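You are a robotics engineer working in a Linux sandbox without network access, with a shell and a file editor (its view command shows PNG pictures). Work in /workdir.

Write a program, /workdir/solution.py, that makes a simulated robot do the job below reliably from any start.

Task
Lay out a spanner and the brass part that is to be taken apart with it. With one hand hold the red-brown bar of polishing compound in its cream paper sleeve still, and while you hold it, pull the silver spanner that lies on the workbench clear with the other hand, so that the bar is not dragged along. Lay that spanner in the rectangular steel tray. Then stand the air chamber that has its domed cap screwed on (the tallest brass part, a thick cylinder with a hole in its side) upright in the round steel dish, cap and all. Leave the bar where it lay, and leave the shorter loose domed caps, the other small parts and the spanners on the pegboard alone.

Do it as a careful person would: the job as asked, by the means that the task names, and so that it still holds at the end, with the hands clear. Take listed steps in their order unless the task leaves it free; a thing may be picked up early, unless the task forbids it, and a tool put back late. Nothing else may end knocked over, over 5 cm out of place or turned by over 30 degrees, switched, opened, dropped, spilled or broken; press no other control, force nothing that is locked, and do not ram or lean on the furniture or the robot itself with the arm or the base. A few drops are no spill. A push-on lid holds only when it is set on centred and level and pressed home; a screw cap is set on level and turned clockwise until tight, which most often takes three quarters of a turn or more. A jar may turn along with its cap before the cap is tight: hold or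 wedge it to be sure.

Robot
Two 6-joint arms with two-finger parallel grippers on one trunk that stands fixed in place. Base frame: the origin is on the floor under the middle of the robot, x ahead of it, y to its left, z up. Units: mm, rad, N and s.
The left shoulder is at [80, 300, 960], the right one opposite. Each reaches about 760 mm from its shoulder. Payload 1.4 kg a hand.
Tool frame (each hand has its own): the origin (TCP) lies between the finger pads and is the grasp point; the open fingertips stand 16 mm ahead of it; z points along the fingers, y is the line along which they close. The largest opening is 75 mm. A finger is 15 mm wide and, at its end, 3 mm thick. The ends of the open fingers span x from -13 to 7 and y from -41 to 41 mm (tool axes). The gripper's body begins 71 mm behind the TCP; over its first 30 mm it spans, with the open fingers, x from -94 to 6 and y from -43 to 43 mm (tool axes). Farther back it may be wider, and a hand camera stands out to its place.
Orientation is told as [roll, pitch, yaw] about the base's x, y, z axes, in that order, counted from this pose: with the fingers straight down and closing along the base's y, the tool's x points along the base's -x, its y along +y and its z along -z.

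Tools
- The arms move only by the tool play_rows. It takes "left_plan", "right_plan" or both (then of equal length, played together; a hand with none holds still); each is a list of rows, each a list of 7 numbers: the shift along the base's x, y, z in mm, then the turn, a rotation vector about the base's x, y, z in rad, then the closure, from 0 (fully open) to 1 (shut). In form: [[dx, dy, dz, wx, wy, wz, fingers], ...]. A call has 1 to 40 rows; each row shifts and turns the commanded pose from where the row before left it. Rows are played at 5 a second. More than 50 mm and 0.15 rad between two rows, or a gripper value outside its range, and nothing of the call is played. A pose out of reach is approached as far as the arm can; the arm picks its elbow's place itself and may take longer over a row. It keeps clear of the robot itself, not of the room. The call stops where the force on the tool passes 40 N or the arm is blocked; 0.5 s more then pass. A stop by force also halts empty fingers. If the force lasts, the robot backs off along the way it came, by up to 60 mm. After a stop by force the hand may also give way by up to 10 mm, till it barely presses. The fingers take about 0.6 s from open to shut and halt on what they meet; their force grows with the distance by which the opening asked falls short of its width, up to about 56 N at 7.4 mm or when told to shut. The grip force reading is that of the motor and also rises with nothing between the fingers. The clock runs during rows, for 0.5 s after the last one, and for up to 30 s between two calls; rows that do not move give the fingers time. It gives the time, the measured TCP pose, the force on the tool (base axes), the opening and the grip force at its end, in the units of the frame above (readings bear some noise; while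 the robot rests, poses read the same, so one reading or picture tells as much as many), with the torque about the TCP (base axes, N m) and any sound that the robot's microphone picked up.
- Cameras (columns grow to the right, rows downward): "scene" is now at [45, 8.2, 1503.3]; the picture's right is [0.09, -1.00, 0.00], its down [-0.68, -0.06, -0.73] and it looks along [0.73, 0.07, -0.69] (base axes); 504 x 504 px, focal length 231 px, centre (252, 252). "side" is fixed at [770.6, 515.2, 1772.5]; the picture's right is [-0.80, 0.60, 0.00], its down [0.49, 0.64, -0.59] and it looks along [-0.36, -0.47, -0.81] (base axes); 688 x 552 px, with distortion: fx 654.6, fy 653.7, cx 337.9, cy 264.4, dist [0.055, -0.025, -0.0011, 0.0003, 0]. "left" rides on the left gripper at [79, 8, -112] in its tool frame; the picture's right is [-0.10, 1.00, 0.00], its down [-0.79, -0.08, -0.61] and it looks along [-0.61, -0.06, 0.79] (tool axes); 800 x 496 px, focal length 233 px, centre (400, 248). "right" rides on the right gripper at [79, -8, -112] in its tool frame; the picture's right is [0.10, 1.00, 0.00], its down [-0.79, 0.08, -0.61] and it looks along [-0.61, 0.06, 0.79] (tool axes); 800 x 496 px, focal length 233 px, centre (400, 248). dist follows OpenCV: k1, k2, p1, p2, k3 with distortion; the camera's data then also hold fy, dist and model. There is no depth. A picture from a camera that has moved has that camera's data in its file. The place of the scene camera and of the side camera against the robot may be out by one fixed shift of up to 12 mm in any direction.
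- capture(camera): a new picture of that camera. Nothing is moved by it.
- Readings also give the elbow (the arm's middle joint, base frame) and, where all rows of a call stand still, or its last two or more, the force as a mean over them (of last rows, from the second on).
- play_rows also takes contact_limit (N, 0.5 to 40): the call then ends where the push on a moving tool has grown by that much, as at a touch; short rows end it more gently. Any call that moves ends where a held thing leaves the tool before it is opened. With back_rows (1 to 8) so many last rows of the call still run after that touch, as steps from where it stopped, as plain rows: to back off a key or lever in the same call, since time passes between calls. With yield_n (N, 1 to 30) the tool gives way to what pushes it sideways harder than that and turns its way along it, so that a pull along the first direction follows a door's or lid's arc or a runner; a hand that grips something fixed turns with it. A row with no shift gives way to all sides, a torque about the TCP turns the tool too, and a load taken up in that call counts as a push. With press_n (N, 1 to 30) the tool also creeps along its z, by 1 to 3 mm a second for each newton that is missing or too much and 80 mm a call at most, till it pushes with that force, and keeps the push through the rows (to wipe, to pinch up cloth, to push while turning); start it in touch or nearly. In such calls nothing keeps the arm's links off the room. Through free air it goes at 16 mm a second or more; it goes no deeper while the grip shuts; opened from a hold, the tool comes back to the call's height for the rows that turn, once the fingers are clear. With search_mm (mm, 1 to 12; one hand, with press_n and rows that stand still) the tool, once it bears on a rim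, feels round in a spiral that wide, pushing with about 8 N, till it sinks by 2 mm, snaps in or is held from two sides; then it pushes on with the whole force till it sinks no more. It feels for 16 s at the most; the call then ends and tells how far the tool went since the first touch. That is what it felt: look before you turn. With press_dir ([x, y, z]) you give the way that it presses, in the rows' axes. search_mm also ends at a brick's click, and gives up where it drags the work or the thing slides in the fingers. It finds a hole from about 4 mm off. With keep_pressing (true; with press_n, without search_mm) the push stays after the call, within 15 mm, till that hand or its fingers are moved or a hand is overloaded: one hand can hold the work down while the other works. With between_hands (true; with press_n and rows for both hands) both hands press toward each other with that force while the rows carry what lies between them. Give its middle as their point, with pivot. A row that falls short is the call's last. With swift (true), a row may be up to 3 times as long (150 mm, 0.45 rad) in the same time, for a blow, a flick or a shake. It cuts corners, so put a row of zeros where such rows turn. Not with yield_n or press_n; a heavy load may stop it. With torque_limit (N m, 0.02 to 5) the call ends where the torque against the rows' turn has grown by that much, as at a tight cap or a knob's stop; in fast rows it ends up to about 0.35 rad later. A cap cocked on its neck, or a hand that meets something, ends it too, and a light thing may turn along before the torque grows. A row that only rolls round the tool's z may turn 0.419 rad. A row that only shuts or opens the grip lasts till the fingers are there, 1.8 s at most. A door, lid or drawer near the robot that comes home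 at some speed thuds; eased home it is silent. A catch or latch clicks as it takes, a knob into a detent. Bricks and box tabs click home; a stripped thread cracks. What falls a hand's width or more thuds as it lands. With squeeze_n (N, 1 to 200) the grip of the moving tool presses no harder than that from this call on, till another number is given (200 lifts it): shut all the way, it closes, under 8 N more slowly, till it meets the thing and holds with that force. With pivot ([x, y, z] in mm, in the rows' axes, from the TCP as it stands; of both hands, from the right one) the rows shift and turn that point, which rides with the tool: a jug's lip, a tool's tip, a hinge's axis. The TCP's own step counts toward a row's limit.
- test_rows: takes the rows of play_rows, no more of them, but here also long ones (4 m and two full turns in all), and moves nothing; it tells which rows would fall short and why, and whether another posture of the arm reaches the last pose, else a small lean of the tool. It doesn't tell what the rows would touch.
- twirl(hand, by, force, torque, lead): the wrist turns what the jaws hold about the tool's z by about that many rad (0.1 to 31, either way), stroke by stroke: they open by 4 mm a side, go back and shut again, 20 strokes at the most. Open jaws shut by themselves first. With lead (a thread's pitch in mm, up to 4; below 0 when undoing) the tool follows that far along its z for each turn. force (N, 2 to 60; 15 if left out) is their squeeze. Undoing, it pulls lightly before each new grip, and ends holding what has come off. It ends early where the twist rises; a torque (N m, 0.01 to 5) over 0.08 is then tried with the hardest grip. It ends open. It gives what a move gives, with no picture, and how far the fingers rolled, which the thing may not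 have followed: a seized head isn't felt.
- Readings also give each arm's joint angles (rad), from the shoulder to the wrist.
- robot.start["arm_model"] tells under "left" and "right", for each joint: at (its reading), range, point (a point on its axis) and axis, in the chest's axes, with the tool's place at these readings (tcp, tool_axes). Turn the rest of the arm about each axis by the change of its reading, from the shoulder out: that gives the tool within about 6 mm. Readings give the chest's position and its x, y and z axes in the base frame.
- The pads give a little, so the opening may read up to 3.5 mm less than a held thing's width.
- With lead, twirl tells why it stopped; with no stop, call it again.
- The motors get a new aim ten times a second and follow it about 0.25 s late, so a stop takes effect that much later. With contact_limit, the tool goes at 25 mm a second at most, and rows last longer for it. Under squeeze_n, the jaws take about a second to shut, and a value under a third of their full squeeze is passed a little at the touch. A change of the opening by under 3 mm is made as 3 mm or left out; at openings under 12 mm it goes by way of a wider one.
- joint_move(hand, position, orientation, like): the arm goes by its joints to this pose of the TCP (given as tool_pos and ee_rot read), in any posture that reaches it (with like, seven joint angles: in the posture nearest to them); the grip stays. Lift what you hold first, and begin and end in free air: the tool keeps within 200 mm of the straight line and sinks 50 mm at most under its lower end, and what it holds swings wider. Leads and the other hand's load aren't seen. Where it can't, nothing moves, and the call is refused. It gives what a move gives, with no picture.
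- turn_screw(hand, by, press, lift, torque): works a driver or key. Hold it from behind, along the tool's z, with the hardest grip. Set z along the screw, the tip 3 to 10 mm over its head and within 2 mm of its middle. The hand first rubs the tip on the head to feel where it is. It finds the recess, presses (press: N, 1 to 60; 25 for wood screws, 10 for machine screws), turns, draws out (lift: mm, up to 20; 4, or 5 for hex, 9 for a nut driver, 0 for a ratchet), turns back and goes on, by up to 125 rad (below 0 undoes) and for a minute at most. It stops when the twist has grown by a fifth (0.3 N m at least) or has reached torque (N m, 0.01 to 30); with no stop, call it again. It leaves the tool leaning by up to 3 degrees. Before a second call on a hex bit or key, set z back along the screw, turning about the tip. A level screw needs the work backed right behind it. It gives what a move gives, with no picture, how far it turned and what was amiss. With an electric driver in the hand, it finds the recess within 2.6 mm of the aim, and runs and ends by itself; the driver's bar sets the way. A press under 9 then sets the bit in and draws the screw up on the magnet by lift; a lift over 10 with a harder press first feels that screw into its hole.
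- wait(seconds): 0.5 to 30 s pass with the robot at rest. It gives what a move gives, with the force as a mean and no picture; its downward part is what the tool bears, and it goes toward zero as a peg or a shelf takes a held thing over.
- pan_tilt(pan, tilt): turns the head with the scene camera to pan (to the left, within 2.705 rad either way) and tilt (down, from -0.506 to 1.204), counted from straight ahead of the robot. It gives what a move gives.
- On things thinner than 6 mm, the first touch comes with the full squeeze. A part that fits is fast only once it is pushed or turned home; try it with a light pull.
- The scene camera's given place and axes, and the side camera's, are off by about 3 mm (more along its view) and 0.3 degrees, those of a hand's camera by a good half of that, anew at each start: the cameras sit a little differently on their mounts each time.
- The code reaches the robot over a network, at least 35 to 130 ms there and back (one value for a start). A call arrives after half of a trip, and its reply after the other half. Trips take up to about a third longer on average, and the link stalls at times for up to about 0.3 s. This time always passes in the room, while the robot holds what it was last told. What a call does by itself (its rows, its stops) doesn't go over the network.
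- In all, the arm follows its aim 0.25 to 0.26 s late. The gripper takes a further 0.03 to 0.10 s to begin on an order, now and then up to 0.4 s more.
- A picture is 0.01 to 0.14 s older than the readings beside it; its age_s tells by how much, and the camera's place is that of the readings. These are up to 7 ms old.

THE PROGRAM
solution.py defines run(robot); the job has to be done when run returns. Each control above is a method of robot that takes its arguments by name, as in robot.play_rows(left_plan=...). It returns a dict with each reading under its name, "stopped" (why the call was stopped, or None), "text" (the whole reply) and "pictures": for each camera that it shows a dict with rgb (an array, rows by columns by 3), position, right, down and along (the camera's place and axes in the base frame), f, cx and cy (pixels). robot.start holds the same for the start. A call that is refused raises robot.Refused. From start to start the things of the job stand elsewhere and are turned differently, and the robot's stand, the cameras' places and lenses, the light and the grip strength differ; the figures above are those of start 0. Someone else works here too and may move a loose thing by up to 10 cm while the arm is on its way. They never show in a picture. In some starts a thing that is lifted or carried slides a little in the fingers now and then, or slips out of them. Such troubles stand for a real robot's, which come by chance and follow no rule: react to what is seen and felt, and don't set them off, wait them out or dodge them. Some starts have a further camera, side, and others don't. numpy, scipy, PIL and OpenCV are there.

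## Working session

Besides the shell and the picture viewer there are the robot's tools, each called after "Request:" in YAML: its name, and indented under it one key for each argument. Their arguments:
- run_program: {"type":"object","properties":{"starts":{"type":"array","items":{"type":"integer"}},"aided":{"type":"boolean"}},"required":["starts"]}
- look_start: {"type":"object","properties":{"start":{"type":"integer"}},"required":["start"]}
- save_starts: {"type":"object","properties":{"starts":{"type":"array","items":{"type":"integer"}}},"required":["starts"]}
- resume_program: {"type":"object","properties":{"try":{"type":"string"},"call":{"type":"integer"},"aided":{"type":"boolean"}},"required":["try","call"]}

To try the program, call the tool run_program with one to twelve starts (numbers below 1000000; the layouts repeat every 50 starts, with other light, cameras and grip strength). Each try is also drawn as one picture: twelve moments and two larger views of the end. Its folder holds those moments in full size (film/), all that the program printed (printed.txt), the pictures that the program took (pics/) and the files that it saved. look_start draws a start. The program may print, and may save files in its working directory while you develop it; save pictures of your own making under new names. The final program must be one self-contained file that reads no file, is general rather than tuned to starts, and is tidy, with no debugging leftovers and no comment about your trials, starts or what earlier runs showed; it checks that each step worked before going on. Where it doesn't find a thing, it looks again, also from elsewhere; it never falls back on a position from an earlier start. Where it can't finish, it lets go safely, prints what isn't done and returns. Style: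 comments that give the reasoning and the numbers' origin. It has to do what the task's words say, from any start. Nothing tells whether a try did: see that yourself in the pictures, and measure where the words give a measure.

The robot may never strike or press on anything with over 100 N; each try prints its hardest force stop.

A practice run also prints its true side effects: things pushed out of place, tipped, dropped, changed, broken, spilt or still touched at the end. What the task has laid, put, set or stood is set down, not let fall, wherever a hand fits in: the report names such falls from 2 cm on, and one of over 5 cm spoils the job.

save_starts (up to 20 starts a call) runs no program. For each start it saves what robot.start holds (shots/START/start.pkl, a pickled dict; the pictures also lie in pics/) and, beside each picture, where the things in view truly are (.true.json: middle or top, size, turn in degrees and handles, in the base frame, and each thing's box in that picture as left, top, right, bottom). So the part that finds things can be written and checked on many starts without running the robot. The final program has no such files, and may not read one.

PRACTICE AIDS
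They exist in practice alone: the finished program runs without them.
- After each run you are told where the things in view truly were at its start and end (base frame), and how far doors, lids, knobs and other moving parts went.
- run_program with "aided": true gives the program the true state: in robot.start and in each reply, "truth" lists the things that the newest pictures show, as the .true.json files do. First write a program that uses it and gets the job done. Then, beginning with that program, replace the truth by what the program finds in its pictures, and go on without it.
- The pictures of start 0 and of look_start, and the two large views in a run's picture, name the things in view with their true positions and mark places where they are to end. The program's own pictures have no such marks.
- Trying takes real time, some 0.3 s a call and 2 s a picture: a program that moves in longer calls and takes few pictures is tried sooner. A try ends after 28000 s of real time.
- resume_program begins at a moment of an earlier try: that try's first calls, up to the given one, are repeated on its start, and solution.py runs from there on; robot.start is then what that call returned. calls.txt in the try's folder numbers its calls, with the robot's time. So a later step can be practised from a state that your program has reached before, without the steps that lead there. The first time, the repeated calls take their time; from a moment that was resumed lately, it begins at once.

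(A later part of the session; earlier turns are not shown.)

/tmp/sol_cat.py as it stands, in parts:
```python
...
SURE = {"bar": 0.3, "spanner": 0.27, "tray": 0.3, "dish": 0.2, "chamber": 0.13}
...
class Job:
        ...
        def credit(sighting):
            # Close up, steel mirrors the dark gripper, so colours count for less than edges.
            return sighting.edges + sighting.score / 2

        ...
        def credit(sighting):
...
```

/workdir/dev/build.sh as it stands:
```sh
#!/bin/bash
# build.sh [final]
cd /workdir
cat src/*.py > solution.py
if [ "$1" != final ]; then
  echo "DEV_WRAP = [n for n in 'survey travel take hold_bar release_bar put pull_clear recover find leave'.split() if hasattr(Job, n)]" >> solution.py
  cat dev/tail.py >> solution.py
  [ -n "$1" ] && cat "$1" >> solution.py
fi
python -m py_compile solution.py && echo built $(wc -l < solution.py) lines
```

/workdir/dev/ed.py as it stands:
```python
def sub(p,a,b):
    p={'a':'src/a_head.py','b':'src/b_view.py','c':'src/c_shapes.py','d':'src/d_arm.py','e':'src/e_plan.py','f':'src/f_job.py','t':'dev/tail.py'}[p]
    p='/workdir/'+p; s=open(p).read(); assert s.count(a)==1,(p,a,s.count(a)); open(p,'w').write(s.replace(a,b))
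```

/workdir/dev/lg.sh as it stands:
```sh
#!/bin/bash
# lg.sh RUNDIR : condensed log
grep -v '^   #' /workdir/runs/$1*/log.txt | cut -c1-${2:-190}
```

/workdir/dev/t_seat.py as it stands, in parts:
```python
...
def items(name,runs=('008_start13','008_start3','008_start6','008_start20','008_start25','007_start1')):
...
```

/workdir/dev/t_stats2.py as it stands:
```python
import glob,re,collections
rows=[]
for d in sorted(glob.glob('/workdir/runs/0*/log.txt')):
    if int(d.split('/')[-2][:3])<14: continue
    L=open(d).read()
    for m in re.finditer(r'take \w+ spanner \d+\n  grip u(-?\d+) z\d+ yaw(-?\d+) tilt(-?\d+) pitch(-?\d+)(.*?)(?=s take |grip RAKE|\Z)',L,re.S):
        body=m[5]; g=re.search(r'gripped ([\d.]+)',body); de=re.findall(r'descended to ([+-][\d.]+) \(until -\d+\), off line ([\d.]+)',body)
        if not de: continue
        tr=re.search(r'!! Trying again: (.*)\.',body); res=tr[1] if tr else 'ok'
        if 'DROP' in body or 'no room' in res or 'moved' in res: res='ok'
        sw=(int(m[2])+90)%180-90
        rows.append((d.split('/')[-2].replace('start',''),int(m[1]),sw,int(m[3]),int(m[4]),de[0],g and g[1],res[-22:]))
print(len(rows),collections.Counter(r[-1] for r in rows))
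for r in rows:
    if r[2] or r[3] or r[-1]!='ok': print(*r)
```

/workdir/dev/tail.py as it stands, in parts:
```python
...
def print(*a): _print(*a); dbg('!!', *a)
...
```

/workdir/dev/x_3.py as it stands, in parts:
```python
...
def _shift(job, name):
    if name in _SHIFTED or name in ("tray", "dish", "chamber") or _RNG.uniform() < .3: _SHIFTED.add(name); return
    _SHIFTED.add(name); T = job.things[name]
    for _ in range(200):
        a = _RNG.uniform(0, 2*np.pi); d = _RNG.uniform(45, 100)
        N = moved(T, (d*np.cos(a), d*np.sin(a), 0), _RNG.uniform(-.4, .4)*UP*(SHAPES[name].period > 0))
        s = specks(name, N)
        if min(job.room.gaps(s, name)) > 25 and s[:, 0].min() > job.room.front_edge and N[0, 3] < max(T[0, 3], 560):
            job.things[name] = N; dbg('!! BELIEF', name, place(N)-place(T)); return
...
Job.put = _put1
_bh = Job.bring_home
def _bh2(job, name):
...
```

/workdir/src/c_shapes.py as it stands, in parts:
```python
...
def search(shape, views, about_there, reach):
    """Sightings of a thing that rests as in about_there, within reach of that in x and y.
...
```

```bash
cd /workdir/dev && cat >> t_stats2.py <<'EOF'
print('----')
T=collections.defaultdict(list)
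for r in rows:
    if r[6] and ('ok' in r[-1] or 'slip' in r[-1] or 'rest' in r[-1]): T[(r[1]//10*10,r[4]>32)].append((r[-1]=='ok',r[6]))
for k in sorted(T): print(k,len(T[k]),'ok',sum(a for a,_ in T[k]),' '.join(b+('' if a else '!') for a,b in T[k]))
EOF
python t_stats2.py | sed -n '/----/,$p'; awk '/grip u19 z18/{p=1} /slipped/{if(p) exit} p' ../runs/027_start210/log.txt | tail -16 | cut -c1-170; awk '/grip u19/{p=1} /slipped/{if(p) exit} p' ../runs/020_start109/log.txt | tail -12 | cut -c1-190
```

```text
----
(-50, False) 3 ok 3 12.0 12.2 12.2
(-30, False) 3 ok 3 12.5 12.5 12.2
(-20, False) 10 ok 10 12.5 12.1 12.4 12.5 12.8 12.7 12.2 12.7 12.6 12.2
(-20, True) 3 ok 2 12.2 12.7! 13.0
(0, False) 43 ok 37 12.4! 12.4 12.5 12.6! 12.6! 12.6 12.5 12.5 12.6 12.5 12.4 12.6 12.5 12.6! 12.6 12.6 12.4 12.6! 12.5 12.7 12.8 12.9 12.5 12.6 12.6 12.6 12.7 12.6 12.4 12.8 13.2 13.2 13.2 13.2 13.2 12.6 13.3 12.4 12.4! 12.4 13.1 12.7 12.6
(0, True) 18 ok 14 12.5 12.5 12.3 12.2 12.6! 12.6 12.5 12.4! 12.5 12.8 12.5 12.6! 12.4 12.5 12.6! 12.5 12.7 12.6
(10, False) 1 ok 1 13.3
(10, True) 9 ok 4 12.7! 13.2! 13.2! 13.2 13.6 13.4 13.0 13.2! 13.2!
(30, False) 1 ok 0 14.4!
   #69 r n2 d[ 0.5  3.7 -3.9] -> [528.7 -33.1 893.4] F[2.  0.3 1.8] op47.9 g0  
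   #70 r n2 d[-0.8  1.6 -4.8] -> [528.7 -32.2 891.5] F[4.1 0.2 3.3] op47.9 g0  
   #71 r n2 d[-0.8  1.4 -4.8] -> [528.6 -32.2 891.4] F[-5.5 -4.3  2.3] op47.9 g0  
   #72 r n2 d[ 0.1  1.8 -4.7] -> [528.6 -32.  891.3] F[-2.3 -3.   3.5] op47.9 g0  
  descended to +2.3 (until -12), off line 0.9
   #73 r n3 d[  0.5   6.4 -16.8] -> [528.8 -30.9 890.7] F[-0.4 -4.8 11.3] op47.6 g0  
   #74 r n11 d[0. 0. 0.] {'squeeze_n': 40}-> [538.  -21.6 887.9] F[-6.  -2.9  4.3] op13.2 g32  
  gripped 13.2
 217s pull_clear right
   #76 r n3 d[ 0.  0. 12.] -> [535.3 -21.8 888.5] F[-9.7 -4.9  0.4] op13.2 g32  
   #77 r n2 d[ 2.7  0.2 11.4] -> [532.5 -21.2 889.4] F[-6.3 -3.2  0.3] op13.2 g32  
   #78 r n2 d[ 5.5 -0.4 10.5] -> [533.2 -21.6 889.6] F[3.  1.9 1.4] op13.2 g32  
   #79 r n2 d[ 4.8  0.  10.3] -> [536.3 -23.2 890. ] F[9.9 4.7 1.4] op13.2 g32  
   #80 r n2 d[1.7 1.6 9.9] -> [536.9 -22.6 896.7] F[-1.   0.2 -1.9] op13.2 g32  
   #81 r n2 d[0. 0. 0.] -> [536.7 -22.3 896.9] F[ 3.3  0.6 -1. ] op13.2 g32  
   #82 r n5 d[ 0.   0.  38.9] -> [540.6 -21.2 947.4] F[-0.1  0.5 -0.8] op0.0 g3 stopped in row 5 (right hand): the held thing left the tool; the commanded pose is now the
   #33 r n2 d[-0.2  0.3 -5.3] -> [ 488.8 -182.6  895. ] F[-0.3 -1.3  3. ] op47.9 g0  
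   #34 r n2 d[-2.  -0.4 -6.1] -> [ 488.8 -182.6  894.7] F[-2.1 -1.9  3.6] op47.9 g0  
   #35 r n2 d[ 1.6  0.6 -4.7] -> [ 488.9 -182.5  894.2] F[-3.3 -2.3  6.2] op47.9 g0  
  descended to -1.8 (until -12), off line 3.8
   #36 r n11 d[0. 0. 0.] {'squeeze_n': 40}-> [ 490.9 -180.8  894.3] F[-4.3 -1.4  4.9] op13.2 g35  
  gripped 13.2
  99s pull_clear right
   #38 r n3 d[ 0.  0. 12.] -> [ 488.7 -181.2  895.1] F[-4.6 -2.   0.6] op13.2 g35  
   #39 r n2 d[ 2.2  0.4 11.2] -> [ 487.  -181.9  896.8] F[-1.2 -1.9 -3.4] op13.2 g35  
   #40 r n2 d[3.9 1.1 9.5] -> [ 487.5 -181.7  900. ] F[ 5.4  0.  -2.1] op13.2 g36  
   #41 r n2 d[3.4 0.9 6.3] -> [ 492. -181.  907.] F[ 5.4  0.5 -1. ] op13.2 g35  
   #42 r n12 d[   0. -120.    0.] -> [ 496.9 -239.4  912.1] F[-1.   0.6  0.6] op0.0 g44 stopped in row 6 (right hand): the held thing left the tool; the commanded pose is now the measured on
```

```bash
cd /workdir/dev && cat > e_tmp.py <<'EOF'
import glob,re,collections,numpy as np
S=collections.defaultdict(dict)
for d in sorted(glob.glob('/workdir/runs/0*/log.txt')):
    tag=d.split('/')[-2]
    if int(tag[:3])<20: continue
    L=open(d).read()
    for n in 'bar spanner tray dish chamber'.split():
        m=re.search(r'(found|MISSING) %s(.*)'%n,L); s=re.search(r'score ([\d.-]+)',m[2]); S[n][tag[9:]]=float(s[1]) if s else 0
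for n,v in S.items(): print(n,len(v),sorted((x,k) for k,x in v.items())[:6],np.median(list(v.values())))
EOF
python e_tmp.py
```

```text
bar 37 [(0.55, '260'), (0.57, '171'), (0.57, '210'), (0.58, '25'), (0.58, '29'), (0.6, '21')] 0.65
spanner 37 [(0.42, '22'), (0.43, '213'), (0.44, '210'), (0.44, '260'), (0.45, '172'), (0.45, '200')] 0.53
tray 37 [(0.5, '53'), (0.51, '109'), (0.54, '203'), (0.54, '213'), (0.55, '209'), (0.58, '200')] 0.6
dish 37 [(0.34, '170'), (0.37, '20'), (0.39, '209'), (0.39, '24'), (0.4, '109'), (0.4, '172')] 0.47
chamber 37 [(0.28, '213'), (0.29, '203'), (0.29, '205'), (0.3, '171'), (0.3, '206'), (0.3, '27')] 0.33
```

```bash
cd /workdir/dev && cat > e_tmp.py <<'EOF'
from ed import sub
sub('f', "its height is known to 5 mm.\n        on_rim", "its height is known to 3 mm.\n        on_rim")
sub('f', "else -5 if on_rim", "else -3 if on_rim")
sub('f', """        self.touched = set() """, """        self.strictness = 1.0       # the share of its usual score that is asked of a lost thing
        self.touched = set() """)
sub('f', """            if credit(best) > SURE[name] * (1 if first == len(views) - 1 else 1.5):""",
"""            if credit(best) > SURE[name] * (self.strictness if first == len(views) - 1 else 1.5):""")
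sub('f', """            if not sought:
                return views
""", """            # A dropped thing may lie where it shows poorly, so each vain look lowers the demands.
            self.strictness = max(self.strictness - 0.06, 0.7) if sought else 1.0
            if not sought:
                return views
""")
EOF
python e_tmp.py; cd ..; sed -i 's/^_bh = Job.bring_home/TRIES = 9\n_bh = Job.bring_home/; s/or _RNG.uniform() < .3: _SHIFTED/or _RNG.uniform() < 1.3: _SHIFTED/' dev/x_3.py; dev/build.sh dev/x_3.py
```

```text
built 1925 lines
```

Request:
run_program:
  starts: [204,214,210,218,219,221]
  aided: true

```text
start 204: the program ran to its end; ended at 172 s after 109 calls; force stops 0; side effects: none; picture: runs/028_start204/film.png
truly, at the start (base frame, mm): bar of polishing compound middle [515.0, 117.0, 893.0], turned 11.0 degrees; 13 mm spanner middle [399.0, -21.0, 884.0], turned -84.0 degrees; parts tray top [506.0, -273.0, 884.0], turned 89.0 degrees; air chamber middle [500.0, 240.0, 901.0], turned -90.0 degrees; dish top [421.0, 482.0, 894.0], turned -127.0 degrees; domed cap middle [500.0, 240.0, 942.0], turned -90.0 degrees; steel parts dish middle [421.0, 482.0, 901.0], turned -127.0 degrees; threaded pipe nipple middle [588.0, 298.0, 886.0], turned -77.0 degrees; threaded pipe nipple middle [593.0, 286.0, 886.0], turned -77.0 degrees; threaded pipe nipple middle [599.0, 274.0, 886.0], turned -77.0 degrees; brass tube brush middle [460.0, -689.0, 887.0], turned -98.0 degrees; threaded pipe nipple middle [602.0, 260.0, 886.0], turned -81.0 degrees; threaded pipe nipple middle [603.0, 247.0, 886.0], turned -81.0 degrees; threaded pipe nipple middle [609.0, 235.0, 886.0], turned -79.0 degrees; threaded pipe nipple middle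 [610.0, 222.0, 886.0], turned -80.0 degrees; threaded pipe nipple middle [612.0, 209.0, 886.0], turned -79.0 degrees
truly, at the end (base frame, mm): bar of polishing compound middle [516.0, 116.0, 893.0], turned 10.0 degrees; 13 mm spanner middle [500.0, -267.0, 898.0], turned 117.0 degrees; parts tray top [514.0, -275.0, 884.0], turned 86.0 degrees; air chamber middle [500.0, 240.0, 901.0], turned -90.0 degrees; dish top [421.0, 482.0, 894.0], turned -127.0 degrees; domed cap middle [500.0, 240.0, 942.0], turned -90.0 degrees; clamp ram middle [640.0, -230.0, 1050.0], slid to 0.0 (shut 0.0, open 32.0); hand pump middle [630.0, -330.0, 1003.0], slid to -0.0 (shut 0.0, open 40.0); clamp lever middle [660.0, -208.0, 1090.0], turned to 0.0 degrees (shut 0.0, open 90.0); steel parts tray middle [514.0, -275.0, 891.0], turned 86.0 degrees; sealing pad middle [640.0, -230.0, 983.0], slid to -0.0 (shut 0.0, open 13.0); threaded pipe nipple middle [588.0, 298.0, 886.0], turned -77.0 degrees; threaded pipe nipple middle [593.0, 286.0, 886.0], turned -77.0 degrees; threaded pipe nipple middle [599.0, 274.0, 886.0], turned -77.0 degrees; vent button middle [620.0, -285.0, 912.0], slid to -0.0 (shut 0.0, open 4.0); threaded pipe nipple middle [602.0, 260.0, 886.0], turned -81.0 degrees
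truly, parts that move: bristles of the tube brush slides from 0 (shut) to 3 (open) mm: -0 at the start, -0 to -0 on the way, -0 at the end; hand pump slides from 0 (shut) to 40 (open) mm: -0 at the start, -0 to -0 on the way, -0 at the end; vent button slides from 0 (shut) to 4 (open) mm: -0 at the start, -0 to -0 on the way, -0 at the end; clamp ram slides from 0 (shut) to 32 (open) mm: 0 at the start, 0 to 0 on the way, 0 at the end; clamp lever turns from 0 (shut) to 90 (open) degrees: 0 at the start, 0 to 0 on the way, 0 at the end; sealing pad slides from 0 (shut) to 13 (open) mm: -0 at the start, -0 to -0 on the way, -0 at the end
Trying again: the spanner has slipped out.
Trying again: the spanner has not come to rest.
Done: the spanner lies in the tray and the chamber stands in the dish.

start 214: the program ran to its end; ended at 153 s after 93 calls; force stops 0; side effects: none; picture: runs/028_start214/film.png
truly, at the start (base frame, mm): bar of polishing compound middle [441.0, 164.0, 893.0], turned -80.0 degrees; 13 mm spanner middle [430.0, -60.0, 884.0], turned -156.0 degrees; parts tray top [463.0, -247.0, 884.0], turned -50.0 degrees; air chamber middle [550.0, 240.0, 901.0], turned -90.0 degrees; dish top [464.0, 474.0, 894.0], turned -154.0 degrees; steel parts tray middle [463.0, -247.0, 891.0], turned -50.0 degrees; steel parts dish middle [464.0, 474.0, 901.0], turned -154.0 degrees; domed cap middle [550.0, 240.0, 942.0], turned -90.0 degrees; threaded pipe nipple middle [638.0, 298.0, 886.0], turned -77.0 degrees; threaded pipe nipple middle [643.0, 286.0, 886.0], turned -77.0 degrees; threaded pipe nipple middle [649.0, 274.0, 886.0], turned -77.0 degrees; tin of wax middle [630.0, -420.0, 891.0], turned -90.0 degrees; lid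 of the wax tin middle [630.0, -420.0, 900.0], turned -90.0 degrees; threaded pipe nipple middle [652.0, 260.0, 886.0], turned -81.0 degrees; threaded pipe nipple middle [653.0, 247.0, 886.0], turned -81.0 degrees; threaded pipe nipple middle [659.0, 235.0, 886.0], turned -79.0 degrees
truly, at the end (base frame, mm): bar of polishing compound middle [439.0, 163.0, 893.0], turned -80.0 degrees; 13 mm spanner middle [466.0, -254.0, 888.0], turned 160.0 degrees; parts tray top [464.0, -256.0, 884.0], turned -50.0 degrees; air chamber middle [550.0, 240.0, 901.0], turned -90.0 degrees; dish top [464.0, 474.0, 894.0], turned -154.0 degrees; domed cap middle [550.0, 240.0, 942.0], turned -90.0 degrees; steel parts tray middle [464.0, -256.0, 891.0], turned -50.0 degrees; hand pump middle [680.0, -330.0, 1003.0], slid to -0.0 (shut 0.0, open 40.0); clamp ram middle [690.0, -230.0, 1050.0], slid to 0.0 (shut 0.0, open 32.0); steel parts dish middle [464.0, 474.0, 901.0], turned -154.0 degrees; clamp lever middle [710.0, -208.0, 1090.0], turned to 0.0 degrees (shut 0.0, open 90.0); sealing pad middle [690.0, -230.0, 983.0], slid to -0.0 (shut 0.0, open 13.0); threaded pipe nipple middle [638.0, 298.0, 886.0], turned -77.0 degrees; threaded pipe nipple middle [643.0, 286.0, 886.0], turned -77.0 degrees; threaded pipe nipple middle [649.0, 274.0, 886.0], turned -77.0 degrees; vent button middle [670.0, -285.0, 912.0], slid to -0.0 (shut 0.0, open 4.0)
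truly, parts that move: vent button slides from 0 (shut) to 4 (open) mm: -0 at the start, -0 to -0 on the way, -0 at the end; hand pump slides from 0 (shut) to 40 (open) mm: -0 at the start, -0 to -0 on the way, -0 at the end; sealing pad slides from 0 (shut) to 13 (open) mm: -0 at the start, -0 to -0 on the way, -0 at the end; clamp ram slides from 0 (shut) to 32 (open) mm: 0 at the start, 0 to 0 on the way, 0 at the end; clamp lever turns from 0 (shut) to 90 (open) degrees: 0 at the start, 0 to 0 on the way, 0 at the end; gauge needle turns from 0 (shut) to 275 (open) degrees: -0 at the start, -0 to -0 on the way, -0 at the end
Trying again: the spanner has slipped out.
Done: the spanner lies in the tray and the chamber stands in the dish.

start 210: the program ran to its end; ended at 190 s after 120 calls; force stops 0; side effects: none; picture: runs/028_start210/film.png
truly, at the start (base frame, mm): bar of polishing compound middle [407.0, 21.0, 893.0], turned 44.0 degrees; 13 mm spanner middle [599.0, -7.0, 884.0], turned -94.0 degrees; parts tray top [540.0, -236.0, 884.0], turned 36.0 degrees; air chamber middle [550.0, 190.0, 901.0], turned -90.0 degrees; dish top [436.0, 231.0, 894.0], turned -177.0 degrees; steel parts dish middle [436.0, 231.0, 901.0], turned -177.0 degrees; steel parts tray middle [540.0, -236.0, 891.0], turned 36.0 degrees; domed cap middle [550.0, 190.0, 942.0], turned -90.0 degrees; threaded pipe nipple middle [638.0, 248.0, 886.0], turned -77.0 degrees; threaded pipe nipple middle [643.0, 236.0, 886.0], turned -77.0 degrees; threaded pipe nipple middle [649.0, 224.0, 886.0], turned -77.0 degrees; threaded pipe nipple middle [652.0, 210.0, 886.0], turned -81.0 degrees; threaded pipe nipple middle [653.0, 197.0, 886.0], turned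 -81.0 degrees; threaded pipe nipple middle [659.0, 185.0, 886.0], turned -79.0 degrees; threaded pipe nipple middle [660.0, 172.0, 886.0], turned -80.0 degrees; tin of wax middle [630.0, -470.0, 891.0], turned -90.0 degrees
truly, at the end (base frame, mm): bar of polishing compound middle [405.0, 24.0, 893.0], turned 44.0 degrees; 13 mm spanner middle [540.0, -238.0, 888.0], turned -115.0 degrees; parts tray top [540.0, -237.0, 884.0], turned 36.0 degrees; air chamber middle [550.0, 190.0, 901.0], turned -90.0 degrees; dish top [436.0, 231.0, 894.0], turned -177.0 degrees; steel parts dish middle [436.0, 231.0, 901.0], turned -177.0 degrees; domed cap middle [550.0, 190.0, 942.0], turned -90.0 degrees; steel parts tray middle [540.0, -237.0, 891.0], turned 36.0 degrees; clamp ram middle [690.0, -280.0, 1050.0], slid to 0.0 (shut 0.0, open 32.0); hand pump middle [680.0, -380.0, 1003.0], slid to -0.0 (shut 0.0, open 40.0); clamp lever middle [710.0, -258.0, 1090.0], turned to 0.0 degrees (shut 0.0, open 90.0); sealing pad middle [690.0, -280.0, 983.0], slid to -0.0 (shut 0.0, open 13.0); threaded pipe nipple middle [638.0, 248.0, 886.0], turned -77.0 degrees; threaded pipe nipple middle [643.0, 236.0, 886.0], turned -77.0 degrees; vent button middle [670.0, -335.0, 912.0], slid to -0.0 (shut 0.0, open 4.0); threaded pipe nipple middle [649.0, 224.0, 886.0], turned -77.0 degrees
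truly, parts that move: vent button slides from 0 (shut) to 4 (open) mm: -0 at the start, -0 to -0 on the way, -0 at the end; parts scale tare button slides from 0 (shut) to 2 (open) mm: -0 at the start, -0 to -0 on the way, -0 at the end; sealing pad slides from 0 (shut) to 13 (open) mm: -0 at the start, -0 to -0 on the way, -0 at the end; hand pump slides from 0 (shut) to 40 (open) mm: -0 at the start, -0 to -0 on the way, -0 at the end; clamp ram slides from 0 (shut) to 32 (open) mm: 0 at the start, 0 to 0 on the way, 0 at the end; clamp lever turns from 0 (shut) to 90 (open) degrees: 0 at the start, 0 to 0 on the way, 0 at the end; gauge needle turns from 0 (shut) to 275 (open) degrees: -0 at the start, -0 to -0 on the way, -0 at the end
Trying again: the spanner first had to be raked within reach.
Trying again: stopped in row 6 (right hand): the held thing left the tool; the commanded pose is now the measured one.
Done: the spanner lies in the tray and the chamber stands in the dish.

start 218: the program ran to its end; ended at 155 s after 93 calls; force stops 0; side effects: none; picture: runs/028_start218/film.png
truly, at the start (base frame, mm): bar of polishing compound middle [424.0, 152.0, 893.0], turned -142.0 degrees; 13 mm spanner middle [395.0, -19.0, 884.0], turned -76.0 degrees; parts tray top [461.0, -288.0, 884.0], turned 46.0 degrees; air chamber middle [550.0, 190.0, 901.0], turned -90.0 degrees; dish top [424.0, 325.0, 894.0], turned 162.0 degrees; steel parts tray middle [461.0, -288.0, 891.0], turned 46.0 degrees; steel parts dish middle [424.0, 325.0, 901.0], turned 162.0 degrees; tin of wax middle [630.0, -470.0, 891.0], turned -90.0 degrees; lid of the wax tin middle [630.0, -470.0, 900.0], turned -90.0 degrees; vent button middle [670.0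, -335.0, 912.0], slid to -0.0 (shut 0.0, open 4.0); sealing pad middle [690.0, -280.0, 983.0], slid to -0.0 (shut 0.0, open 13.0); hand pump middle [680.0, -380.0, 1003.0], slid to -0.0 (shut 0.0, open 40.0); clamp ram middle [690.0, -280.0, 1050.0], slid to 0.0 (shut 0.0, open 32.0); domed cap middle [550.0, 190.0, 942.0], turned -90.0 degrees; parts scale tare button middle [404.0, 845.0, 899.0], slid to -0.0 (shut 0.0, open 2.0); brass tube brush middle [510.0, -739.0, 887.0], turned -98.0 degrees
truly, at the end (base frame, mm): bar of polishing compound middle [423.0, 153.0, 893.0], turned -142.0 degrees; 13 mm spanner middle [462.0, -289.0, 888.0], turned -106.0 degrees; parts tray top [460.0, -289.0, 884.0], turned 46.0 degrees; air chamber middle [550.0, 190.0, 901.0], turned -90.0 degrees; dish top [424.0, 325.0, 894.0], turned 162.0 degrees; steel parts dish middle [424.0, 325.0, 901.0], turned 162.0 degrees; steel parts tray middle [460.0, -289.0, 891.0], turned 46.0 degrees; domed cap middle [550.0, 190.0, 942.0], turned -90.0 degrees; clamp ram middle [690.0, -280.0, 1050.0], slid to 0.0 (shut 0.0, open 32.0); hand pump middle [680.0, -380.0, 1003.0], slid to -0.0 (shut 0.0, open 40.0); clamp lever middle [710.0, -258.0, 1090.0], turned to 0.0 degrees (shut 0.0, open 90.0); sealing pad middle [690.0, -280.0, 983.0], slid to -0.0 (shut 0.0, open 13.0); threaded pipe nipple middle [638.0, 248.0, 886.0], turned -77.0 degrees; threaded pipe nipple middle [643.0, 236.0, 886.0], turned -77.0 degrees; vent button middle [670.0, -335.0, 912.0], slid to -0.0 (shut 0.0, open 4.0); threaded pipe nipple middle [649.0, 224.0, 886.0], turned -77.0 degrees
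truly, parts that move: vent button slides from 0 (shut) to 4 (open) mm: -0 at the start, -0 to -0 on the way, -0 at the end; sealing pad slides from 0 (shut) to 13 (open) mm: -0 at the start, -0 to -0 on the way, -0 at the end; hand pump slides from 0 (shut) to 40 (open) mm: -0 at the start, -0 to -0 on the way, -0 at the end; clamp ram slides from 0 (shut) to 32 (open) mm: 0 at the start, 0 to 0 on the way, 0 at the end; parts scale tare button slides from 0 (shut) to 2 (open) mm: -0 at the start, -0 to -0 on the way, -0 at the end; clamp lever turns from 0 (shut) to 90 (open) degrees: 0 at the start, 0 to 0 on the way, 0 at the end; gauge needle turns from 0 (shut) to 275 (open) degrees: -0 at the start, -0 to -0 on the way, -0 at the end
Trying again: the spanner has slipped out.
Done: the spanner lies in the tray and the chamber stands in the dish.

start 219: the program ran to its end; ended at 280 s after 171 calls; force stops 1, the hardest at 40 N; side effects: none; picture: runs/028_start219/film.png
truly, at the start (base frame, mm): bar of polishing compound middle [485.0, 57.0, 893.0], turned -177.0 degrees; 13 mm spanner middle [580.0, -75.0, 884.0], turned -139.0 degrees; parts tray top [524.0, -278.0, 884.0], turned -21.0 degrees; air chamber middle [550.0, 190.0, 901.0], turned -90.0 degrees; dish top [481.0, 381.0, 894.0], turned 84.0 degrees; steel parts dish middle [481.0, 381.0, 901.0], turned 84.0 degrees; steel parts tray middle [524.0, -278.0, 891.0], turned -21.0 degrees; domed cap middle [550.0, 190.0, 942.0], turned -90.0 degrees; threaded pipe nipple middle [638.0, 248.0, 886.0], turned -77.0 degrees; threaded pipe nipple middle [643.0, 236.0, 886.0], turned -77.0 degrees; threaded pipe nipple middle [649.0, 224.0, 886.0], turned -77.0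 degrees; threaded pipe nipple middle [652.0, 210.0, 886.0], turned -81.0 degrees; threaded pipe nipple middle [653.0, 197.0, 886.0], turned -81.0 degrees; tin of wax middle [630.0, -470.0, 891.0], turned -90.0 degrees; vent button middle [670.0, -335.0, 912.0], slid to -0.0 (shut 0.0, open 4.0); lid of the wax tin middle [630.0, -470.0, 900.0], turned -90.0 degrees
truly, at the end (base frame, mm): bar of polishing compound middle [485.0, 56.0, 893.0], turned -178.0 degrees; 13 mm spanner middle [523.0, -280.0, 888.0], turned -171.0 degrees; parts tray top [523.0, -279.0, 884.0], turned -20.0 degrees; air chamber middle [550.0, 190.0, 901.0], turned -90.0 degrees; dish top [481.0, 381.0, 894.0], turned 84.0 degrees; domed cap middle [550.0, 190.0, 942.0], turned -90.0 degrees; steel parts tray middle [523.0, -279.0, 891.0], turned -20.0 degrees; steel parts dish middle [481.0, 381.0, 901.0], turned 84.0 degrees; clamp ram middle [690.0, -280.0, 1050.0], slid to 0.0 (shut 0.0, open 32.0); hand pump middle [680.0, -380.0, 1003.0], slid to -0.0 (shut 0.0, open 40.0); clamp lever middle [710.0, -258.0, 1090.0], turned to 0.0 degrees (shut 0.0, open 90.0); sealing pad middle [690.0, -280.0, 983.0], slid to -0.0 (shut 0.0, open 13.0); threaded pipe nipple middle [638.0, 248.0, 886.0], turned -77.0 degrees; vent button middle [670.0, -335.0, 912.0], slid to -0.0 (shut 0.0, open 4.0); threaded pipe nipple middle [643.0, 236.0, 886.0], turned -77.0 degrees; threaded pipe nipple middle [649.0, 224.0, 886.0], turned -77.0 degrees
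truly, parts that move: vent button slides from 0 (shut) to 4 (open) mm: -0 at the start, -0 to -0 on the way, -0 at the end; sealing pad slides from 0 (shut) to 13 (open) mm: -0 at the start, -0 to -0 on the way, -0 at the end; hand pump slides from 0 (shut) to 40 (open) mm: -0 at the start, -0 to -0 on the way, -0 at the end; clamp ram slides from 0 (shut) to 32 (open) mm: 0 at the start, 0 to 0 on the way, 0 at the end; clamp lever turns from 0 (shut) to 90 (open) degrees: 0 at the start, 0 to 0 on the way, 0 at the end
Trying again: the spanner has slipped out.
Trying again: the spanner has slipped out.
Trying again: the spanner has slipped out.
Trying again: stopped in row 7 (right hand): the force on the tool passed its limit at 40 N (the readings are from after the stop); the commanded pose is now the measured one.
Done: the spanner lies in the tray and the chamber stands in the dish.

start 221: the program ran to its end; ended at 278 s after 180 calls; force stops 0; side effects: none; picture: runs/028_start221/film.png
truly, at the start (base frame, mm): bar of polishing compound middle [351.0, 96.0, 893.0], turned 127.0 degrees; 13 mm spanner middle [527.0, -115.0, 884.0], turned -171.0 degrees; parts tray top [470.0, -317.0, 884.0], turned -41.0 degrees; air chamber middle [500.0, 190.0, 901.0], turned -90.0 degrees; dish top [389.0, 314.0, 894.0], turned -165.0 degrees; steel parts dish middle [389.0, 314.0, 901.0], turned -165.0 degrees; domed cap middle [500.0, 190.0, 942.0], turned -90.0 degrees; steel parts tray middle [470.0, -317.0, 891.0], turned -41.0 degrees; threaded pipe nipple middle [588.0, 248.0, 886.0], turned -77.0 degrees; threaded pipe nipple middle [593.0, 236.0, 886.0], turned -77.0 degrees; threaded pipe nipple middle [599.0, 224.0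, 886.0], turned -77.0 degrees; threaded pipe nipple middle [602.0, 210.0, 886.0], turned -81.0 degrees; threaded pipe nipple middle [603.0, 197.0, 886.0], turned -81.0 degrees; threaded pipe nipple middle [609.0, 185.0, 886.0], turned -79.0 degrees; threaded pipe nipple middle [629.0, 264.0, 886.0], turned -73.0 degrees; threaded pipe nipple middle [610.0, 172.0, 886.0], turned -80.0 degrees
truly, at the end (base frame, mm): bar of polishing compound middle [348.0, 94.0, 893.0], turned 127.0 degrees; 13 mm spanner middle [461.0, -326.0, 888.0], turned 175.0 degrees; parts tray top [460.0, -325.0, 884.0], turned -35.0 degrees; air chamber middle [500.0, 190.0, 901.0], turned -90.0 degrees; dish top [389.0, 314.0, 894.0], turned -165.0 degrees; domed cap middle [500.0, 190.0, 942.0], turned -90.0 degrees; steel parts dish middle [389.0, 314.0, 901.0], turned -165.0 degrees; steel parts tray middle [460.0, -325.0, 891.0], turned -35.0 degrees; clamp ram middle [640.0, -280.0, 1050.0], slid to 0.0 (shut 0.0, open 32.0); clamp lever middle [660.0, -258.0, 1090.0], turned to 0.0 degrees (shut 0.0, open 90.0); hand pump middle [630.0, -380.0, 1003.0], slid to -0.0 (shut 0.0, open 40.0); sealing pad middle [640.0, -280.0, 983.0], slid to -0.0 (shut 0.0, open 13.0); vent button middle [620.0, -335.0, 912.0], slid to -0.0 (shut 0.0, open 4.0); threaded pipe nipple middle [588.0, 248.0, 886.0], turned -77.0 degrees; threaded pipe nipple middle [593.0, 236.0, 886.0], turned -77.0 degrees; threaded pipe nipple middle [599.0, 224.0, 886.0], turned -77.0 degrees
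truly, parts that move: hand pump slides from 0 (shut) to 40 (open) mm: -0 at the start, -0 to -0 on the way, -0 at the end; vent button slides from 0 (shut) to 4 (open) mm: -0 at the start, -0 to -0 on the way, -0 at the end; bristles of the tube brush slides from 0 (shut) to 3 (open) mm: -0 at the start, -0 to -0 on the way, -0 at the end; clamp ram slides from 0 (shut) to 32 (open) mm: 0 at the start, 0 to 0 on the way, 0 at the end; clamp lever turns from 0 (shut) to 90 (open) degrees: 0 at the start, 0 to 0 on the way, 0 at the end; sealing pad slides from 0 (shut) to 13 (open) mm: -0 at the start, -0 to -0 on the way, -0 at the end; gauge needle turns from 0 (shut) to 275 (open) degrees: -0 at the start, -0 to -0 on the way, -0 at the end
Trying again: the spanner has slipped out.
Trying again: the spanner has slipped out.
Trying again: the spanner has not come to rest.
Done: the spanner lies in the tray and the chamber stands in the dish.
```

```bash
cd /workdir && ls runs | tail -12 && dev/lg.sh 028_start204 200 | tail -80
```

```text
026_start260
027_start204
027_start209
027_start210
027_start213
027_start214
028_start204
028_start210
028_start214
028_start218
028_start219
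028_start221
  look bar [507.8 119.6 880. ] y10 t0 edge 0.60 col 0.70 free 1.00 true [515. 117. 893.] y11 t0
  descended to +5.9 (until -12), off line 4.2
  gripped 36.0
  59s take right spanner 2605
  grip u4 z17 yaw180 tilt0 pitch24
  64s travel right [393.6 -42.5 951.3]
  view #24 r m0.49 [-7.8 -0.7 -1.2] [-1.   0.7 -2.6]
  look spanner [391.  -18.7 880. ] y-85 t0 edge 0.64 col 0.88 free 1.00 true [399. -21. 884.] y-84 t1
  descended to +21.2 (until 24), off line 0.3
  view #27 r m0.46 [-8.   0.7 -1.8] [-0.9  0.9 -2. ]
  look spanner [391.2 -18.8 880. ] y-84 t0 edge 0.66 col 0.74 free 1.00 true [399. -21. 884.] y-84 t1
  descended to -2.0 (until -12), off line 1.8
  gripped 12.8
  92s pull_clear right
 109s put right
  view #39 r m0.62 [-8.2 -2.7 -0.3] [-1.   1.2 -1.8] load spanner [ 387.5 -139.5  924.2] y-83 t2 sc 0.64 slip [-1.8  1.9  1.5] 0 true [ 396. -139.  927.] y-84 t1
 110s travel right [ 494.  -282.6  950.1]
  DROP at row 5
!! Trying again: the spanner has slipped out.
 119s recover spanner the spanner has slip
 127s find 
 127s travel right [ 430. -300. 1100.]
  view #47 r m0.74 [-8.4 -1.9  0.5] [ 0.3 -0.  -2.2]
  found tray [ 497.2 -271.9  880. ] y89 t0 edge 0.53 score 0.53 true [ 506. -273.  891.] y89 t0
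  MISSING dish [416.4 488.2 880. ] y0 t0 edge 0.15 score 0.13 true [421. 482. 901.] y-127 t0
  found spanner [ 464.8 -208.9  901.7] y-106 t0 edge 0.43 score 0.43 true [ 474. -209.  904.] y-105 t2
  MISSING chamber [495.1 243.7 880. ] y0 t0 edge 0.07 score 0.00 true [500. 240. 901.] y-90 t0
 141s take right spanner 2605
  grip u4 z17 yaw180 tilt0 pitch24
 154s travel right [ 458.3 -231.   973. ]
  view #50 r m0.62 [-7.7 -3.5 -0.5] [-0.8  0.9 -2.2]
  look spanner [ 466.  -209.   901.7] y-104 t0 edge 0.42 col 1.00 free 0.96 true [ 474. -209.  904.] y-105 t2
  descended to +20.4 (until 24), off line 0.6
  view #53 r m0.58 [-7.9 -3.7 -0.2] [-0.9  1.1 -2.1]
  look spanner [ 465.8 -209.4  901.7] y-105 t0 edge 0.43 col 0.95 free 0.97 true [ 474. -209.  904.] y-105 t2
  descended to -2.1 (until -3), off line 0.8
  gripped 12.8
 192s put right
  view #61 r m0.64 [-8.7 -1.4 -0.9] [-1.   1.1 -2. ] load spanner [ 461.9 -205.2  919.8] y-104 t1 sc 0.57 slip [-0.9  2.2  1.1] 0 true [ 471. -206.  923.] y-105 t1
 194s travel right [ 488.9 -261.   948.7]
  view #63 r m0.52 [-10.1  -5.3  -9.1] [-2.  -0.4 -1.1] load spanner [ 495.  -271.6  930.2] y122 t1 sc 0.50 slip [ 1.8  2.8 -0.4] 1 true [ 503. -267.  942.] y120 t1
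  look tray [ 493.9 -276.8  880. ] y87 t0 edge 0.52 col 1.00 free 0.75 true [ 514. -275.  891.] y86 t0
  descended to +24.5 (until 30), off line 1.4
  view #67 r m0.54 [-7.2 -4.3 -8.3] [-1.8  0.4 -1.7] load spanner [ 495.4 -275.2  909.2] y116 t1 sc 0.45 slip [ 1.6  2.8 -0.3] 1 true [ 500. -271.  920.] y115 t1
  look tray [ 495.8 -275.   880. ] y87 t0 edge 0.52 col 1.00 free 0.70 true [ 514. -275.  891.] y86 t0
  descended to +3.6 (until -15), off line 2.3
  view #75 r m0.52 [-10.2  -7.3  -9.6] [-2.1  0.4 -1.2] load spanner [ 492.3 -277.   886.2] y114 t7 sc 0.38 slip [ 3.5  0.3 -0.7] 8 true [ 503. -271.  898.] y115 t6
!! Trying again: the spanner has not come to rest.
 252s recover spanner the spanner has not 
 262s find 
  view #80 r m0.55 [ -9.4  -6.5 -11.9] [-2.2  0.2 -1.3] load spanner [ 492.6 -275.3  930.7] y115 t7 sc 0.45 slip [ 5.   0.5 -2.9] 8 true [ 503. -272.  943.] y116 t6
  MISSING tray [ 495.8 -275.   880. ] y87 t0 edge 0.27 score 0.20 true [ 514. -275.  891.] y86 t0
  MISSING dish [416.4 488.2 880. ] y0 t0 edge 0.15 score 0.12 true [421. 482. 901.] y-127 t0
  MISSING chamber [495.1 243.7 880. ] y0 t0 edge 0.00 score 0.00 true [500. 240. 901.] y-90 t0
 265s put right
  view #81 r m0.55 [ -8.7  -6.1 -11.8] [-2.1  0.4 -1.4] load spanner [ 495.6 -274.9  930.3] y117 t7 sc 0.48 slip [ 4.3  2.6 -1.9] 8 true [ 503. -272.  943.] y116 t6
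 270s travel right [ 489.4 -267.7  948.3]
  view #83 r m0.57 [ -8.7  -8.4 -11. ] [-2.1 -0.1 -1.4] load spanner [ 498.5 -279.6  934.3] y117 t1 sc 0.58 slip [3.2 2.6 2.5] 7 true [ 504. -273.  949.] y115 t1
  look tray [ 492. -277.  880.] y88 t0 edge 0.44 col 0.75 free 0.77 true [ 514. -275.  891.] y86 t0
  descended to +30.9 (until 30), off line 1.5
  view #86 r m0.56 [-9.5 -9.2 -9.8] [-2.1 -0.3 -1.3] load spanner [ 489.9 -278.1  919.4] y118 t2 sc 0.54 slip [ 2.   2.7 -0.7] 6 true [ 497. -271.  930.] y116 t1
  look tray [ 490.7 -277.   880. ] y88 t0 edge 0.49 col 1.00 free 0.79 true [ 514. -275.  891.] y86 t0
  descended to +1.7 (until -15), off line 1.7
  view #96 r m0.49 [-10.1  -7.1  -7.1] [-1.8 -0.3 -1.1] load spanner [ 491.8 -273.8  889.6] y118 t1 sc 0.15 slip [ 2.   2.7 -0.7] 6 true [ 499. -267.  898.] y117 t6
  view #101 r m0.46 [-10.6 -10.5  -9.7] [-2.1 -1.1 -1.3]
  look spanner [ 484.2 -265.3  884. ] y118 t0 edge 0.51 col 0.48 free 0.74 true [ 500. -267.  898.] y117 t8
 319s travel right [ 430. -300. 1100.]
 325s release_bar 
 330s travel left [ 430.  300. 1100.]
 331s find 
 331s travel left [ 430.  300. 1100.]
 331s travel right [ 430. -300. 1100.]
  view #108 l m0.80 [-12.    5.4   4.1] [-1.6  1.  -2.6]
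  view #109 r m0.76 [-8.6 -2.   0.4] [ 0.1 -0.1 -2.3]
  found bar [508.3 118.3 880. ] y10 t0 edge 0.65 score 0.65 true [516. 116. 893.] y10 t0
  found tray [ 506.8 -273.8  880. ] y85 t0 edge 0.58 score 0.51 true [ 514. -275.  891.] y86 t0
  found dish [415.9 487.6 880. ] y0 t0 edge 0.27 score 0.27 true [421. 482. 901.] y-127 t0
  found chamber [494.7 244.2 880. ] y0 t0 edge 0.48 score 0.33 true [500. 240. 901.] y-90 t0
!! Done: the spanner lies in the tray and the chamber stands in the dish.
done 338s 352MB gaps {'arm': (9, 36), 'tray': (2, 58)}
```

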